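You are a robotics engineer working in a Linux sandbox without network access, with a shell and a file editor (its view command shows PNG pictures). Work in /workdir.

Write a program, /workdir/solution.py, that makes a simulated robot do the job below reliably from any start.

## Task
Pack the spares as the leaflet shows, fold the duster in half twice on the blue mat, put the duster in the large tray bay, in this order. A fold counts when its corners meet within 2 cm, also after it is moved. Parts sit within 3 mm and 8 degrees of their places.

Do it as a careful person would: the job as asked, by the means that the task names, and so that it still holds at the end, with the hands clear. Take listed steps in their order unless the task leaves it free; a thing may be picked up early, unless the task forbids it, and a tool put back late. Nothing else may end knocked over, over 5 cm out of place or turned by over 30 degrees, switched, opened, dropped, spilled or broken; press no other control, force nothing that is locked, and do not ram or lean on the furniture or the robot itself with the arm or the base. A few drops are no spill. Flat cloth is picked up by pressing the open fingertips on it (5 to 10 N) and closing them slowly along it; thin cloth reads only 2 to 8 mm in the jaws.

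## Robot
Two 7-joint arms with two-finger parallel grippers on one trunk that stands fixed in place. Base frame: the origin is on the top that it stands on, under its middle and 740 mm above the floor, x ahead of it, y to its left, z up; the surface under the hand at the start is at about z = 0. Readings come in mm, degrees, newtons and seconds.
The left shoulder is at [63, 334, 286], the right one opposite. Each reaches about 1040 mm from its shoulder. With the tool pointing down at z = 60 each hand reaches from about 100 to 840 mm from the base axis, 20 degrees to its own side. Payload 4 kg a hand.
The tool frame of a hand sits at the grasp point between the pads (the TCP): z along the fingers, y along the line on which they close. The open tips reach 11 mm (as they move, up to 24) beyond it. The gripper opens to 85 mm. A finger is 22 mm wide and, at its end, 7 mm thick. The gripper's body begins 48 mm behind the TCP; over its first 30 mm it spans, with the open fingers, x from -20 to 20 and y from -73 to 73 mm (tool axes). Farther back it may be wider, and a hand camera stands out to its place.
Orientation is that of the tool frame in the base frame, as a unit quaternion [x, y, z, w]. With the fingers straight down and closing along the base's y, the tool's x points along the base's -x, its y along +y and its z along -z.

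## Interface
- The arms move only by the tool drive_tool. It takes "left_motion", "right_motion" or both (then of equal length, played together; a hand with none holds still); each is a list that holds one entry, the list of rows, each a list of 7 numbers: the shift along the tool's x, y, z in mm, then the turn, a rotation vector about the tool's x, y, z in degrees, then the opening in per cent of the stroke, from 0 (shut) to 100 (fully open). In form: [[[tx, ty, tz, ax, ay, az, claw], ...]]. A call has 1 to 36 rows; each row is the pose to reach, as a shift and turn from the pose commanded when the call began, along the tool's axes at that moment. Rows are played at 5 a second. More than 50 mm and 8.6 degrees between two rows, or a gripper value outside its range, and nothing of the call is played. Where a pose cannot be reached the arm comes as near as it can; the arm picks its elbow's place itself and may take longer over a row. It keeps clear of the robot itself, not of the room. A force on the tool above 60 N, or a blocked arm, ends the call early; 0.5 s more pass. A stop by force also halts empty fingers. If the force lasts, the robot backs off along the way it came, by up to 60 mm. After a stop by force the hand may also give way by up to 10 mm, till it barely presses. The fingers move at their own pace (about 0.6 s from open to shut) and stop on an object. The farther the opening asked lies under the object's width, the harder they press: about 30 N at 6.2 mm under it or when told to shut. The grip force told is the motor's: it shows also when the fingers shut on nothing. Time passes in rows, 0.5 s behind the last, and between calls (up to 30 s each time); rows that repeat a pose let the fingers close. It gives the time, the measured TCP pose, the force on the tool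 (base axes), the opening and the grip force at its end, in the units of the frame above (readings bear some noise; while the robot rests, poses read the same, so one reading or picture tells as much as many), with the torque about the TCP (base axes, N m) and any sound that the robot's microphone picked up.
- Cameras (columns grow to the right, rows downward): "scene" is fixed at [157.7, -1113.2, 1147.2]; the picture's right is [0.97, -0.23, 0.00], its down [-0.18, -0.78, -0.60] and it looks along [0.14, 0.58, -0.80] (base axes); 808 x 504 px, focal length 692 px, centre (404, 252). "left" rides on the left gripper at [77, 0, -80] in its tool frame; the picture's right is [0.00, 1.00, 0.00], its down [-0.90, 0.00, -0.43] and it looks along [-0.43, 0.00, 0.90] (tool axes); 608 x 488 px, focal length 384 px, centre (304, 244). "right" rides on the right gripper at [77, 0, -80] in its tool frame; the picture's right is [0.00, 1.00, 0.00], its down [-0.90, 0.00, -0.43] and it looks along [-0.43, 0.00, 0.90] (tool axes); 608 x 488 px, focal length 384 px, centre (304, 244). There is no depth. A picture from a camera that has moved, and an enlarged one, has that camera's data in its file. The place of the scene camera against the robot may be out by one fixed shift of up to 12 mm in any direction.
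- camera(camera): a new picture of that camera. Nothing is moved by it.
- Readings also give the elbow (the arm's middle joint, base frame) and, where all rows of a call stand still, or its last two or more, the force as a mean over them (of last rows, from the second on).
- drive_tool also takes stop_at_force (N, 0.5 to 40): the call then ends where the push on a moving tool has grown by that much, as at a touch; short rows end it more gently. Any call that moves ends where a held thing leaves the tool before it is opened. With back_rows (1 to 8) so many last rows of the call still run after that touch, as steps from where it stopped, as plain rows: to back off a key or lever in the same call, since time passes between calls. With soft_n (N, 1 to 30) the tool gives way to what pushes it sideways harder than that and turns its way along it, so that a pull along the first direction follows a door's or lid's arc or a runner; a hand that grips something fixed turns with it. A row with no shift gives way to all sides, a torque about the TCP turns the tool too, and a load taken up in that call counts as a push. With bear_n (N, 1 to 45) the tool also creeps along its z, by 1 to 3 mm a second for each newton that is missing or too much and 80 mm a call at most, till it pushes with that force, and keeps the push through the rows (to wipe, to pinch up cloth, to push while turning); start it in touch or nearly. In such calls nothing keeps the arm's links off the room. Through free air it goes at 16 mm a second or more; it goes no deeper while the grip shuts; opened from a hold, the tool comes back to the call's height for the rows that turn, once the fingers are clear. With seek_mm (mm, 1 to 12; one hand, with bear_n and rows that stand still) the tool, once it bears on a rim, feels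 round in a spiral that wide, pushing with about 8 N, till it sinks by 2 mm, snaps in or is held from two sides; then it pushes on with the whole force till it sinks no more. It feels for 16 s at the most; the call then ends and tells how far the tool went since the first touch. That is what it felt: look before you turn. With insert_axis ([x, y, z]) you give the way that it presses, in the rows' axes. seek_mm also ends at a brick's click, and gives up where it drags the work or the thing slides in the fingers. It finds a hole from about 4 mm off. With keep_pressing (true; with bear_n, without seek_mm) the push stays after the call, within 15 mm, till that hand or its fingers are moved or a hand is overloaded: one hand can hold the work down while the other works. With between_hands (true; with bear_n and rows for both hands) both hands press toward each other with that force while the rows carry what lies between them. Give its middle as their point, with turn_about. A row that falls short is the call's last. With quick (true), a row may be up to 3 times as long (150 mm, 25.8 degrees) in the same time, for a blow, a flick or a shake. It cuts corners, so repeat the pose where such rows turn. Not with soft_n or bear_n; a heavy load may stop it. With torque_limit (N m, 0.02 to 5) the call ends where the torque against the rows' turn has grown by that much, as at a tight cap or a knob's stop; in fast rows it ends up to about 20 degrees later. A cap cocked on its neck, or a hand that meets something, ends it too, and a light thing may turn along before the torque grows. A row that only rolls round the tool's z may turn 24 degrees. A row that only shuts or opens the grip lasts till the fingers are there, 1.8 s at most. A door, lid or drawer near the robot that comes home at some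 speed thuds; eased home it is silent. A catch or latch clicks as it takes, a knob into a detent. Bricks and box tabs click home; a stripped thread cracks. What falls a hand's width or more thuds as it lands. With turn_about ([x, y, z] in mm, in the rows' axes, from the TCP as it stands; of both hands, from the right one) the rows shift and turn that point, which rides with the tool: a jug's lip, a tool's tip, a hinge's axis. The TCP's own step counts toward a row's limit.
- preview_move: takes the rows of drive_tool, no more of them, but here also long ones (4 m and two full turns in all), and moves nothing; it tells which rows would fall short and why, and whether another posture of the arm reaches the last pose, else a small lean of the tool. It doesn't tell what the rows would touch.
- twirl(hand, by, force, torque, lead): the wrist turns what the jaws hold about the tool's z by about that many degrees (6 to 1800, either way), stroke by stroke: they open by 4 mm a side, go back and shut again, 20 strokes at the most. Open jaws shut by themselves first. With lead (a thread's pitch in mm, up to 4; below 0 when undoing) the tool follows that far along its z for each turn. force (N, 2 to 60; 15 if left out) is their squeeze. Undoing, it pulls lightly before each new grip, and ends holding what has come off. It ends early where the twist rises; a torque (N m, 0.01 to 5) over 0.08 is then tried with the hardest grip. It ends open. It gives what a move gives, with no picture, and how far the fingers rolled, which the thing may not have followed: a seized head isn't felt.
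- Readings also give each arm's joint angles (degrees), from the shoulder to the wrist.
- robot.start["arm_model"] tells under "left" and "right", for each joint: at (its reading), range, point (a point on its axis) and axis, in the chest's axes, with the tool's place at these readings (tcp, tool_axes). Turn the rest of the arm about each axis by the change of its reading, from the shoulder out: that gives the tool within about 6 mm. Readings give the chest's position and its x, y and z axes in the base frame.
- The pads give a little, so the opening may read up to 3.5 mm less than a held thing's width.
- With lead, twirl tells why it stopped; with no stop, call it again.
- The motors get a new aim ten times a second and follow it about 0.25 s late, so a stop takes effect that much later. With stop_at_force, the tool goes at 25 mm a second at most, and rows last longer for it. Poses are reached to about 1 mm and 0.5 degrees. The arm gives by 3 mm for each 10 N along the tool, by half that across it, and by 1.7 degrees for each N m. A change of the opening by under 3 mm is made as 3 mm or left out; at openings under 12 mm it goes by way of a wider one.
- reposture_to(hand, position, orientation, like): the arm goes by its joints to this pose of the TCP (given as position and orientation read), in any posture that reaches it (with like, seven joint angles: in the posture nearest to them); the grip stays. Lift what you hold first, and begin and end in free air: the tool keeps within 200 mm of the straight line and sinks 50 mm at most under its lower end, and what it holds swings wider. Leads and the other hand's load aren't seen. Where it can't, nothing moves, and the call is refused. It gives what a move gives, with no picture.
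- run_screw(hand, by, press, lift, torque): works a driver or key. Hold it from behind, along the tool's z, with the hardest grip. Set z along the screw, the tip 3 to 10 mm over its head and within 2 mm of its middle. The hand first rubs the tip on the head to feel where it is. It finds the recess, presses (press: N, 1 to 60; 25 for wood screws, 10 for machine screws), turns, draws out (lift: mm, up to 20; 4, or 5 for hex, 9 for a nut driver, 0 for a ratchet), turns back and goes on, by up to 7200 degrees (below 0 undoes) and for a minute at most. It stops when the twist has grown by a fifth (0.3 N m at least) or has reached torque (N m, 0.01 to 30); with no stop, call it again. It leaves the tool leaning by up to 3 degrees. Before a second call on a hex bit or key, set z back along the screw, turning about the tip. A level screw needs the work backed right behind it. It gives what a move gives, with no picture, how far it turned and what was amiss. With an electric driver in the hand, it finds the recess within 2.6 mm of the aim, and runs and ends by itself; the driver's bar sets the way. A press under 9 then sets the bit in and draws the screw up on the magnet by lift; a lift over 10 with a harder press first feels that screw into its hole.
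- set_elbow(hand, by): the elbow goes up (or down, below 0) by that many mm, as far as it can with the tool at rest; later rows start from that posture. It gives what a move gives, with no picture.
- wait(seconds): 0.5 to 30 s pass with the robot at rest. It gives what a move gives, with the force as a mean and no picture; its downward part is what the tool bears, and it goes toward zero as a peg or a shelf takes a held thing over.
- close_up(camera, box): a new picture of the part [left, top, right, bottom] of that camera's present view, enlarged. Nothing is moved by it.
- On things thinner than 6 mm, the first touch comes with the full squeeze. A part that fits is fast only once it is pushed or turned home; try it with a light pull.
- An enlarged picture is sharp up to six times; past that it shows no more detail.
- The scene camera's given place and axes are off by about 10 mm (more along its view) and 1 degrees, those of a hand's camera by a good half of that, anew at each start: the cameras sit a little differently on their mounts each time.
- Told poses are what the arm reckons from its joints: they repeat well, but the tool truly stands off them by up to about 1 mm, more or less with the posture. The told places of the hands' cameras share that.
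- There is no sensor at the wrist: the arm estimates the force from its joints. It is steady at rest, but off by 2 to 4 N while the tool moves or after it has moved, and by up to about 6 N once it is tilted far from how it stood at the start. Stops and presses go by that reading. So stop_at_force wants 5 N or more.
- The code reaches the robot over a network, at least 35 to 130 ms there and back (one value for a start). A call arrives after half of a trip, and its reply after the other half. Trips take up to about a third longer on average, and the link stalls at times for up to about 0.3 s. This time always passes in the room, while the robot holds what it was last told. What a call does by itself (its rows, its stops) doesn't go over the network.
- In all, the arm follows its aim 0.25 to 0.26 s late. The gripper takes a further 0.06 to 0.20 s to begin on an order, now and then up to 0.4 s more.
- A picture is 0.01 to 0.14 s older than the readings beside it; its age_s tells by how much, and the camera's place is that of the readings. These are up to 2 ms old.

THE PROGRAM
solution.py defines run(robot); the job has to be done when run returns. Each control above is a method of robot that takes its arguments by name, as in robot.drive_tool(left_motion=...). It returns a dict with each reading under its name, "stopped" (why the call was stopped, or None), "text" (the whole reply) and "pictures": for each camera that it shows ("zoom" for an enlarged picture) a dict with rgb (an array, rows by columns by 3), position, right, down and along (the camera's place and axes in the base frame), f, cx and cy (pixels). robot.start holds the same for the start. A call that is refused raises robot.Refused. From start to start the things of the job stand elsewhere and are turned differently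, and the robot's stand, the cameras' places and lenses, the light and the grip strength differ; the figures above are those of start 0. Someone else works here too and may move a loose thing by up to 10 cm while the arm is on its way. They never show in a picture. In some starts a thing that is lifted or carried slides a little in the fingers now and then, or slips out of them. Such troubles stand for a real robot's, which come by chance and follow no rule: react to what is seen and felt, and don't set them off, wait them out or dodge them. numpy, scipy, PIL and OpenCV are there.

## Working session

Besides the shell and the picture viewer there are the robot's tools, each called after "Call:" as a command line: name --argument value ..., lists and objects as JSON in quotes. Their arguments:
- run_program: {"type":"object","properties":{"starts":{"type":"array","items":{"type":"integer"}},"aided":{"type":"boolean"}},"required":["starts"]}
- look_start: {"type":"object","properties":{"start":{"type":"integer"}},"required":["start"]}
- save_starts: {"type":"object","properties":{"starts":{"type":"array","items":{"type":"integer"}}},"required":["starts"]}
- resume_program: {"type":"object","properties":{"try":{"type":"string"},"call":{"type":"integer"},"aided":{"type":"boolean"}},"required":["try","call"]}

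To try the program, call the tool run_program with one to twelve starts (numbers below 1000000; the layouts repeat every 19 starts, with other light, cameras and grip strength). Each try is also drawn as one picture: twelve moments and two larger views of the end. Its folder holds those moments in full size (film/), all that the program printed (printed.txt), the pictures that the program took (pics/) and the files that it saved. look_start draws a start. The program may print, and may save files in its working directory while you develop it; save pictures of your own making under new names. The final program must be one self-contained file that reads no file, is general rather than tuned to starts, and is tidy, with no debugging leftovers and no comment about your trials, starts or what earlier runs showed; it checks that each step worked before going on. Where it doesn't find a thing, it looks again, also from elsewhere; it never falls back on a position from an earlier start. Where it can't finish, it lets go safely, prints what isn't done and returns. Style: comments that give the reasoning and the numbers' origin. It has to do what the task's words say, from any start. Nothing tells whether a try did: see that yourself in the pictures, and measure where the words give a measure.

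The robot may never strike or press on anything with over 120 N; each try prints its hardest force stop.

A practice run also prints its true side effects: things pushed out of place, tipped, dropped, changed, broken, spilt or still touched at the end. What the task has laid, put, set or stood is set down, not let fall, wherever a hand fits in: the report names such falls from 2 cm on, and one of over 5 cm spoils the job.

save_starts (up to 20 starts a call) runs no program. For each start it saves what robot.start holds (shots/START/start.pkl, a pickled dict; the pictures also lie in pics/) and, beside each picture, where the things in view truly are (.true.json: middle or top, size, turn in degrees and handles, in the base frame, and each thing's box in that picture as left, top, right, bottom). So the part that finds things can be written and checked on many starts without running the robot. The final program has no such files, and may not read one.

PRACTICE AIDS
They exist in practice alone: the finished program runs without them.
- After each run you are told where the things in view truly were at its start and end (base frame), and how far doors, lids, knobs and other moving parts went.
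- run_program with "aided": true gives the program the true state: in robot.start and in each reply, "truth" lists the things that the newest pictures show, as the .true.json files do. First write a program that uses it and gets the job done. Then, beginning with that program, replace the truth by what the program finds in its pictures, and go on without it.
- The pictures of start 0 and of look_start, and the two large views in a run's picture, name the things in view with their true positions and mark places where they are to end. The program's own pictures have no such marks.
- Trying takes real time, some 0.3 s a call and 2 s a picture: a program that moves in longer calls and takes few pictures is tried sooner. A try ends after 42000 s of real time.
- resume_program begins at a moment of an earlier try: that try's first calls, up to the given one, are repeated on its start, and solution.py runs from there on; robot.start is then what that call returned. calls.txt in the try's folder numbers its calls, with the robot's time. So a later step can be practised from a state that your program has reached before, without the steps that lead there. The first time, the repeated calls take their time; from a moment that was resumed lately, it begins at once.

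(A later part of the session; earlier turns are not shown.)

```bash
cd /workdir; cat dev/src/e_pack.py
```

```text
# --------------------------------------------------------------------------- the spares

CARRY = 64.0   # height of a carried part's lowest point: the tallest thing on its way stands 50 high
# Places in the empty bay, clear of its label, where a fallen part is laid and then stood up.
LAY_AT, STAND_AT = (0.0, -115.0), (0.0, -15.0)


class Packer:
    """Puts the spares into their holders with the right hand."""

    def __init__(self, bench):
        self.bench, self.arms = bench, bench.arms
        self.loose = {}      # part -> (foot, turn of its label), while it is known to stand there
        self.last = {}       # part -> where it was last seen or held
        self.packed = []
        self.misses = 0      # grips that have failed in a row

    def pack_all(self):
        self.survey()
        for _ in range(3):
            for spare in (s for s in SPARES if s not in self.packed):
                # A part that fell upside down among the holders needs five rounds.
                if not any(self.pack(spare) for _ in range(12)):
                    raise Trouble(f"the {spare.name} could not be packed")
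                self.packed.append(spare)
            if not (wrong := self.misplaced()):
                return
            self.packed = [s for s in SPARES if s not in wrong]
        raise Trouble(f"the {wrong[0].name} does not stay in its holder")

    def pack(self, spare):
        self.sight(spare)
        if spare not in self.loose:
            foot, turn, quality = self.at_seat(spare)
            if self.in_seat(spare, foot, turn, quality):
                return True
            if self.in_seat(spare, foot, None, quality):   # only turned: take it out and put it in again
                self.loose[spare] = foot, turn
            elif not self.recover(spare):
                return False
        load = self.pick(spare)
        self.misses = self.misses + 1 if load is None else 0
        return load is not None and self.seat(spare, *load) and self.sits(spare)

    # ---- finding

    def lookouts(self):
        tray = self.bench.tray
        for u, v, yaw in ((190, 20, 180), (0, 0, 180), (200, -110, 180), (190, 120, 90), (330, 0, 180), (-60, 90, 180)):
            yield Pose.looking(tray(u, v), 400, tray.yaw + yaw, 8, gap=STROKE)

    def survey(self):
        """Look over the table round the tray, place by place, until all parts have been seen standing."""
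        for pose in self.lookouts():
            view = self.bench.look("right", pose)
            for spare in (s for s in SPARES if s not in self.loose):
                spots = [at_height(view.hit(px.mean(axis=0), np.mean(spare.band)), 0) for px in view.spots(spare.colour)]
                fits = [view.part(spare, c, 8) for c in spots if np.any(abs(self.bench.tray.local(c)) > TRAY_HALF)]
                # The leaflet's drawings have the parts' colours too, but no wood round them.
                fits = [f for f in fits if f[2] > 0.55 and
                        view.plan(view.colour("wood"), Frame(f[0], 0), 0, spare.radius + 22, 2).mean() > 0.25]
                if fits:
                    self.loose[spare] = max(fits, key=lambda f: f[2])[:2]
            if len(self.loose) == len(SPARES):
                break
        log("survey", {s.name[:6]: c[0][:2].round().tolist() for s, c in self.loose.items()})

    def refit(self, view, spare):
        """Refit the tray's frame on the empty holders in view, so that it is exact at this part's."""
        bench, z = self.bench, (TRAY_FLOOR + RING_TOP) / 2
        found = {s: view.hit(px, RING_TOP if s.boxy else z)
                 for _, s, px in bench.rings(view, 12, [s for s in SPARES if s not in self.packed])}
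        anchors = sorted(found, key=lambda s: np.hypot(*np.subtract(s.seat, spare.seat)))
        for anchor in anchors:
            arms = [(found[s] - found[anchor], bench.tray(*s.seat) - bench.tray(*anchor.seat)) for s in anchors if s is not anchor]
            turns = [wrap(bearing(a) - bearing(b)) for a, b in arms if abs(np.hypot(*a[:2]) - np.hypot(*b[:2])) < 1.5]
            if turns or len(found) == 1:
                # One pair of holders gives the turn to a degree only, so the old turn counts as well.
                yaw = bench.tray.yaw + np.median(turns + [0.0])
                log("  refit", anchor.name, (found[anchor] - bench.tray(*anchor.seat))[:2], np.array(turns))
                bench.tray = Frame(found[anchor] - Frame((0, 0), yaw)(*anchor.seat), yaw)
                return True
        return False

    def unmoved(self, view, spare):
        """Whether one of the packed parts next to this part's holder shows where it should."""
        nearest = sorted(self.packed, key=lambda s: np.hypot(*np.subtract(s.seat, spare.seat)))
        return any(self.sits(s, view) for s in nearest[:3])

    def sight(self, spare):
        """Measure the part's holder from right above it: the arm is then as it will be when it brings the part."""
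        for _ in range(2):
            tray = self.bench.tray
            self.arms.lift(HOVER, "right")
            view = self.bench.look("right", Pose(tray(*spare.seat, HOVER), tray.yaw + 180))
            if self.refit(view, spare) or self.unmoved(view, spare):
                return
            log("  TRAY?", spare.name, show=True)
            self.bench.find_tray()

    def at_seat(self, spare, view=None):
        """Foot, turn and quality of the part by its holder; by default as seen from right above."""
        tray = self.bench.tray
        view = view or self.bench.look("right", Pose(tray(*spare.seat, HOVER), tray.yaw + 180))
        return view.part(spare, tray(*spare.seat, TRAY_FLOOR), 8, seated=True)

    def in_seat(self, spare, foot, turn, quality):
        tray = self.bench.tray
        log("  in seat", spare.name, (foot - tray(*spare.seat))[:2], turn, round(quality, 2))
        # One that stands on the rim shows 6 mm off from here. A label may be 8 degrees off; the fuse pack
        # shows its turn badly in its white holder, but that leaves it no room to turn as much.
        return quality > 0.45 and np.linalg.norm(tray.local(foot) - spare.seat) < 3.2 and (
            turn is None or abs(wrap(turn - tray.yaw, 180)) < (20 if spare.boxy else 6.5))

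    def sits(self, spare, view=None):
        return self.in_seat(spare, *self.at_seat(spare, view))

    def misplaced(self):
        """The parts that don't sit in their holders. With no holder empty, most of the parts tell where the tray is."""
        bench = self.bench
        for _ in range(2):
            bench.arms.lift(HOVER, "right")
            fits = {s: self.at_seat(s) for s in SPARES}
            feet = {s: foot for s, (foot, _, quality) in fits.items() if quality > 0.45}
            if len(feet) > len(SPARES) / 2:
                yaw = bench.tray.yaw + np.median([wrap(bearing(feet[a] - feet[b]) - bearing(bench.tray(*a.seat) - bench.tray(*b.seat)))
                                                  for a in feet for b in feet if a.seat[0] > b.seat[0]])
                bench.tray = Frame(np.median([foot - Frame((0, 0), yaw)(*s.seat) for s, foot in feet.items()], axis=0), yaw)
                break
            bench.find_tray()
        wrong = [s for s in SPARES if not self.in_seat(s, *fits[s])]
        log(" MISPLACED", [s.name for s in wrong])
        return wrong

    def known(self, view, spare):
        """Mask of what may be mistaken for this part: its holder, the other parts, the bay's label."""
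        tray, mask = self.bench.tray, np.zeros(view.light.shape, np.uint8)
        shapes = [(BAY_CENTRE, (94, 28), (TRAY_FLOOR,))]
        shapes += [(s.seat, np.array(s.size) + 11, (TRAY_FLOOR, RING_TOP)) for s in self.packed + [spare]]
        shapes += [(s.seat, np.array(s.size) + 3, (TRAY_FLOOR, TRAY_FLOOR + s.height)) for s in self.packed]
        shapes += [(tray.local(foot), np.array(s.size) + 4, (0, s.height)) for s, (foot, _) in self.loose.items()]
        if spare.colour == "black":   # the fingers, and the shade in the small rings
            mask[285:] = 1
            shapes += [(s.seat, s.size, (RING_TOP,)) for s in SPARES if s.radius < 12]
        for place, size, band in shapes:
            cv2.fillConvexPoly(mask, view.outline(tray(*place), size, band, tray.yaw).astype(np.int32), 1)
        return mask > 0

    def track_down(self, spare):
        """Foot and rotation of a part that may have fallen, rolled or been moved."""
        bench, tray = self.bench, self.bench.tray
        yaw, tried = tray.yaw + 180, []

        def known(view):
            return self.known(view, spare)

        def floor(p):
            return TRAY_FLOOR * np.all(abs(tray.local(p)) < TRAY_HALF)

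        def over(p, aside, slant, distance, gap):
            # The leaflet leans back from v = 200 on; below v = 215 the hand stays well clear of it.
            u, v = tray.local(p) + (-25, aside)
            return Pose.looking(tray(u, min(v, 215), 20), distance, yaw, slant, gap)

        first = [over(self.last[spare], 0, 15, 330, STROKE)] if spare in self.last else []
        for pose in first + list(self.lookouts()):
            view, guesses = bench.look("right", pose), []
            for colour in {c for c, _, _ in spare.bands if c == spare.colour or np.mean(spare.colours == c) > 0.45}:
                for px in view.spots(colour):
                    seeds = np.concatenate([view.hit(px, z) for z in (10, 20, 30, 40)])
                    u, v = tray.local(seeds.mean(axis=0))
                    if u > -160 and v < 260:   # not the duster, nor the leaflet's drawings
                        foot, turn, quality = fit_pose(spare, [view], known, colour, seeds, floor(seeds.mean(axis=0)), 5, 400)
                        place = foot + turn.apply(spare.skin.mean(axis=0))
                        if quality > 0.25:
                            guesses.append((quality - np.hypot(*(place - self.last.get(spare, place))[:2]) / 500, place, colour, seeds))
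            for _, place, colour, seeds in sorted(guesses, key=lambda g: -g[0])[:3]:
                if all(np.linalg.norm((place - p)[:2]) > 15 for p in tried):
                    tried.append(place)
                    # From three sides, each about 25 degrees off plumb, for its height and tilt.
                    views = [bench.look("right", over(place, aside, slant, 250, 0)) for aside, slant in ((100, 10), (0, 30), (-100, 10))]
                    foot, turn, quality = fit_pose(spare, views, known, colour, seeds, floor(place))
                    log("  FOUND", spare.name, tray.local(foot), foot[2], "axis", (10 * turn.apply(UP) @ np.array([tray.u, tray.v, UP]).T).round(), quality, show=True)
                    # It has to rest on something, and not be a patch of the leaflet's white paper.
                    body = foot + turn.apply(spare.skin)
                    paper = views[1].plan(views[1].colour("plain"), Frame(body.mean(axis=0), 0), body[:, 2].mean(), 50, 2)
                    paper = paper[np.hypot(*np.mgrid[-25:26, -25:26]) > 17].mean()
                    log("   paper", paper, body[:, 2].min())
                    least = 0.2 if np.linalg.norm(tray.local(foot) - spare.seat) < 25 else 0.33   # its holder hides much of it
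                    real = floor(place) or paper < 0.2 or (quality > 0.7 and not spare.boxy)
                    if quality > least and body[:, 2].min() < TRAY_RIM + 3 and real:
                        return foot, turn
        raise Trouble(f"the {spare.name} was not found")

    # ---- picking up

    def room(self, spare, place, yaw, gap, z):
        """How far the open fingers, with their tips at the height z, stay from what else stands there."""
        tray = self.bench.tray
        x, y = np.meshgrid(np.linspace(-11, 11, 7), np.outer((-1, 1), (0, 0.5, 1)))

        def fingers(top):   # 22 wide; 7 thick at the tip and a millimetre more for each 4 above it
            return tray.local(Frame(place, yaw)(x.ravel(), (np.sign(y + 1e-9 * np.repeat((-1, 1), 3)[:, None]) * gap / 2
                                                           + y * (7 + (top - z) / 4)).ravel()))

        things = [(s.seat, s.radius + s.play + RING_WALL, RING_TOP) for s in SPARES]
        things += [(s.seat, s.radius, TRAY_FLOOR + s.height) for s in self.packed]
        things += [(tray.local(foot), s.radius, s.height) for s, (foot, _) in self.loose.items() if s is not spare]
        room = [np.linalg.norm(fingers(top) - c, axis=1).min() - r for c, r, top in things if top > z - 1]
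        if z < TRAY_RIM + 1:
            p = fingers(TRAY_RIM)
            outside = np.max(abs(p) - TRAY_HALF, axis=1) + 1.5
            # The walls are 3 thick, and both fingers have to be on the same side of each.
            room += [max(d.min(), -d.max(), outside.min()) - 1.5 for d in (outside, p[:, 1] - DIVIDER)]
        return min(room + [8.0])

    @staticmethod
    def across(spare, turn, yaw):
        """Width of the standing part between jaws at this yaw."""
        return spare.size[0] if spare.boxy and abs(wrap(turn - yaw, 180)) > 45 else spare.size[1]

    def grip_yaw(self, spare, foot, turn):
        """The yaw that leaves the open fingers most room. The camera stays on the side off the leaflet,
        and a label lies along the fingers' width if it can, as there is most room so at the holder."""
        tray = self.bench.tray
        yaws = tray.yaw + np.arange(30, 211, 10)
        if spare.boxy:
            yaws = [tray.yaw + 120 + wrap(turn + k - tray.yaw - 120, 180) for k in (0, 90)]
        return max(yaws, key=lambda yaw: self.room(spare, foot, yaw, self.across(spare, turn, yaw) + 12, foot[2] + spare.tips)
                   - (abs(yaw - tray.yaw - 180) / 60 if turn is None else abs(wrap(turn - yaw, 180)) / 20))

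    def holds(self, width):
        return self.arms.gripping("right") and width - 6 < self.arms.width("right") < width + 4

    def squeeze(self, width):
        """Take a firm hold, but not the hardest: a weak gripper has to be asked for more. True if the part is held."""
        for under in (4, 8, 12):
            self.arms.jaws(2, right=width - under)
            log("  gripped", self.arms.width("right"), self.arms.now["right_grip_force"])
            if self.arms.now["right_grip_force"] > 12:
                break
        return self.holds(width)

    def pick(self, spare):
        """Grip a standing part. Gives its width, its label's turn in the jaws and the TCP's height over its foot."""
        arms = self.arms
        foot, turn = self.loose.pop(spare)
        yaw = self.grip_yaw(spare, foot, turn)
        self.last[spare] = foot
        # Look from right above it, and again from half way down: it may have been moved meanwhile.
        for z, slack in ((HOVER, 8), (foot[2] + max(spare.height + 50, 100), 5)):
            view = self.bench.look("right", Pose(at_height(foot, z), yaw, gap=62))
            seen, turn, quality = view.part(spare, foot, 10, np.linalg.norm(self.bench.tray.local(foot) - spare.seat) < 4)
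            log(" ", spare.name, "seen", seen - foot, turn, round(quality, 2), "yaw", round(yaw))
            if quality < 0.5 or np.linalg.norm(seen - foot) > slack:
                log("  MOVED", spare.name, z, quality, seen - foot, show=True)
                return None
            foot = seen
            if spare.boxy:
                yaw += wrap(turn - yaw, 90)
        width = self.across(spare, turn, yaw)
        grip = Pose(foot + (spare.tips + tip_length(width)) * UP, yaw, gap=width + 12)
        arms.settle("right", grip.but(place=foot + (spare.height + 30) * UP))
        if arms.go(5.0, right=grip, stop_at_force=7):
            if self.squeeze(width):
                return width, None if turn is None else turn - yaw, grip.place[2] - foot[2]
            arms.jaws(right=width + 12)
        log("  MISSED", spare.name, arms.now["stopped"], show=True)
        return None

    # ---- putting in

    def carry(self, spare, width, *poses):
        """False if the part slips out on the way."""
        if not self.arms.go(25.0, right=list(poses)) and self.holds(width):
            log("  CARRY STOPPED", self.arms.now["stopped"], show=True)
            self.arms.lift(max(pose.place[2] for pose in poses), "right")
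            self.arms.go(15.0, right=list(poses[-2:]))
        self.last[spare] = self.arms.aim["right"].place
        if not self.holds(width):
            log("  LOST", spare.name, self.bench.tray.local(self.last[spare]), show=True)
        return self.holds(width)

    def seat(self, spare, width, twist, stem):
        arms, bench = self.arms, self.bench
        picked, (u, v), high = arms.aim["right"], spare.seat, stem + CARRY
        # By way of the empty bay, where a part that slips does no harm and is easily picked up again.
        if not self.carry(spare, width, picked.but(place=at_height(picked.place, max(high, picked.place[2] + 25))),
                          Pose(bench.tray(u - 15, 0, high), bench.tray.yaw + 180)):
            return False
        view = bench.look("right")
        rings = bench.rings(view, 8, [s for s in SPARES if s not in self.packed])
        if not any(np.linalg.norm(view.project(bench.tray(*s.seat, 12)) - px) < 10 for _, s, px in rings) and not self.unmoved(view, spare):
            log("  TRAY MOVED?", spare.name, show=True)
            self.sight(spare)
        tray = bench.tray
        # Jaws across the rows leave most room; a label has to lie along them, as in the leaflet.
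        yaw = tray.yaw + (180 if twist is None else 135 + wrap(45 - twist, 180))
        above = Pose(tray(u, v, stem + RING_TOP + 8), yaw)
        if not self.carry(spare, width, arms.aim["right"].but(yaw=yaw), above.but(place=tray(u, v, high)), above):
            return False
        arms.settle("right", above)
        log("  above", arms.measured("right").place - above.place, arms.measured("right").yaw - yaw)

        def on_rim():   # the rim is 16 mm over the floor; the part may have slid down a little in the jaws
            return arms.measured("right").place[2] - stem - TRAY_FLOOR > 10

        arms.touch("right", RING_TOP - TRAY_FLOOR + 11, 6)
        short = arms.measured("right").place[2] - stem - TRAY_FLOOR
        log("  down", spare.name, short, arms.force("right"), show=abs(short) > 2.5)
        if on_rim() and self.holds(width):
            arms.play({"right": [arms.aim["right"]] * 2}, bear_n=8, seek_mm=6)
            log("  seek", arms.measured("right").place[2] - stem - TRAY_FLOOR, show=True)
            if on_rim() and self.holds(width):   # it must have shifted in the jaws: grip it anew
                aside = Pose(tray(*STAND_AT, high), yaw)
                if self.carry(spare, width, above.but(place=tray(u, v, high)), aside):
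                    self.set_down(spare, width, aside.but(place=tray(*STAND_AT, stem + TRAY_FLOOR)))
                return False
        arms.jaws(2, right=width + 7)
        arms.lift(HOVER, "right")
        return True

    def set_down(self, spare, width, pose):
        """Lower the part until it is felt to rest, near `pose`; let go and draw back along the fingers."""
        arms = self.arms
        if self.carry(spare, width, pose.shifted(15 * UP)):
            arms.touch("right", arms.aim["right"].place[2] - pose.place[2] + 14, 6)
            log("  set down", arms.measured("right").place[2] - pose.place[2], show=True)
            arms.jaws(3, right=width + 14)
            there = arms.aim["right"]
            back = there.shifted(there.turn.apply(-45 * UP) + 10 * UP)
            arms.go(20.0, right=[back, back.but(place=at_height(back.place, 130))])
            arms.go(right=Pose(at_height(pose.place, HOVER), pose.yaw))

    # ---- a part that isn't standing where it stood

    def recover(self, spare):
        """Find the part anew. True if it stands upright; if not, it is brought one step nearer to that."""
        tray = self.bench.tray
        foot, turn = self.track_down(spare)
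        axis = turn.apply(UP)
        body = foot + turn.apply(spare.skin)
        if spare.two_headed:
            # The spool may stand on either end. Of the fuse pack only the label tells the top; while that
            # is out of sight any side will do for it, as long as all quarter turns go the same way.
            up = tray.v if abs(axis[2]) < 0.9 else -UP if spare.boxy else UP
            if axis @ up < 0:
                foot, turn, axis = foot + spare.height * axis, turn * Rotation.from_euler("x", 180, degrees=True), -axis
        top = at_height(body.mean(axis=0), body[:, 2].max())
        upright = self.bench.look("right", Pose(at_height(top, HOVER), tray.yaw + 180)).printed(top) if spare.boxy else axis[2] > 0.9
        self.last[spare] = middle = body.mean(axis=0)
        if upright:
            floors = (TRAY_FLOOR, RING_TOP) if np.all(abs(tray.local(middle)) < TRAY_HALF) else (0.0,)
            near = at_height(middle, min(floors, key=lambda z: abs(z - body[:, 2].min())))
            near, label, quality = self.bench.look("right", Pose(at_height(near, HOVER), tray.yaw + 180)).part(spare, near, 8)
            if quality > 0.5 and self.misses < 2:
                self.loose[spare] = near, label
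                return True
        # The way that its top end points, or will point after a quarter turn.
        way = bearing(axis) if abs(axis[2]) < 0.9 else bearing(turn.apply([1, 0, 0])) if spare.boxy else tray.yaw + 90
        u, v = tray.local(middle) - LAY_AT
        ready = abs(u) < 65 and -25 < v < 120 and abs(wrap(way - tray.yaw - 90, 360 if abs(axis[2]) < 0.9 else 90)) < 35
        if ready and abs(axis[2]) > 0.9:
            way = tray.yaw + 90 + wrap(way - tray.yaw - 90, 90)
        self.turn_over(spare, foot, turn, way, ready and not upright and axis[2] < 0.5)
        return False

    def turn_over(self, spare, foot, turn, way, tip):
        """Take the part across its axis and lay it in the bay with `way` toward the holders; or, if it
        lies so already, `tip` it up by a quarter turn: the fingers lean 20 degrees one way to take it
        and 70 the other way to stand it, which keeps both the camera and the wrist off the tray."""
        arms, tray = self.arms, self.bench.tray
        axis, body = turn.apply(UP), foot + turn.apply(spare.skin)
        if tip:   # it rests on the bay's floor, which is known better than the pictures give its height
            foot, body = (p + (TRAY_FLOOR - body[:, 2].min()) * UP for p in (foot, body))
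        plans = []
        for along in (0,) if tip else (0, -5, 5, -10, 10):
            at = foot + (spare.tips + along) * axis
            for askew in (0,) if tip or spare.boxy else (0, -20, 20) if abs(axis[2]) < 0.9 else range(-90, 90, 30):
                yaw = 135 + wrap(way + askew + 180 - 135, 360 if tip else 180)
                x, y = Frame(at, yaw).local(body).T
                y = y[abs(x) < 12]
                place = at + heading(yaw + 90) * (y.max() + y.min()) / 2
                for z in (max(at[2] - 4, body[:, 2].min() + 5.5), RING_TOP + 1.5, TRAY_RIM + 1.5):
                    # Room for the fingers comes first, then a hold below the part's widest place.
                    merit = min(self.room(spare, place, yaw, np.ptp(y) + 6, z), 3) - abs(z - at[2] + 4) / 3
                    plans.append((merit - abs(along) / 8 - abs(askew) / 40 - 9 * (z < at[2] - 5), at_height(place, z), yaw, askew))
        plans.sort(key=lambda plan: -plan[0])
        merit, tips, yaw, askew = plans[0 if tip else self.misses]   # another hold, if the best one keeps failing
        if (merit < -4 or self.misses > 2) and not tip and body[:, 2].min() < TRAY_FLOOR + 4:
            self.misses = 0
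            return self.rake(spare, body, way)
        x, y = Frame(tips, yaw - askew).local(body).T
        width = np.ptp(y[abs(x) < 9])
        gap = width + 6 + abs(askew) / 3 + np.clip(2 * self.room(spare, tips, yaw, width + 8, tips[2]), 0, 8)
        grip = Pose.of_tips(tips, yaw, -20 * tip * heading(way), gap)
        log("  TIP" if tip else "  LAY", spare.name, merit, tray.local(tips), tips[2], yaw, width, gap, show=True)
        arms.go(right=grip.but(place=at_height(grip.place, HOVER)))
        arms.settle("right", grip.but(place=at_height(grip.place, 85)))
        if not arms.go(5.0, right=grip, stop_at_force=6):
            log("  blocked", arms.measured("right").place[2] - grip.place[2], show=True)
            arms.go(right=arms.aim["right"].shifted(1.5 * UP))
        if not self.squeeze(width):
            arms.jaws(right=gap)
            self.misses += 1
            return
        held, self.misses = arms.aim["right"], 0
        if tip:
            end = Pose.of_tips(tray(*STAND_AT), tray.yaw + 270, 70 * tray.v, held.gap)
        else:
            end = Pose(tray(*LAY_AT), yaw + wrap(tray.yaw + 90 - way - askew + yaw - 135) + 135 - yaw, gap=held.gap)
        swing = end.turn * held.turn.inv()
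        end.place[2] = TRAY_FLOOR - swing.apply(body - held.place)[:, 2].min()
        high = held.place[2] + CARRY - body[:, 2].min()
        if self.carry(spare, width, held.but(place=at_height(held.place, high)), end.but(place=at_height(end.place, high))):
            self.set_down(spare, width, end)

    def rake(self, spare, body, way):
        """No finger fits beside the lying part: press on it and draw it along its axis, to where there is most room."""
        arms, yaw = self.arms, 135 + wrap(way - 135, 180)
        top = Pose.of_tips(at_height(body.mean(axis=0), body[:, 2].max()), yaw, 0 * UP, 0.0)
        shift = max((35 * heading(way + k) for k in (0, 180, 30, 150, 210, 330)), key=lambda d: sum(
            self.room(spare, top.place + t * d, yaw, gap, TRAY_FLOOR) for t in (0.5, 1, 1.5) for gap in (0, spare.size[1] + 6)))
        log("  RAKE", spare.name, shift, show=True)
        arms.go(right=[top.but(place=at_height(top.place, HOVER)), top.shifted(35 * UP)])
        if arms.touch("right", 41):
            arms.go(4.0, right=arms.aim["right"].shifted(shift), bear_n=4)
        arms.lift(HOVER, "right")
```

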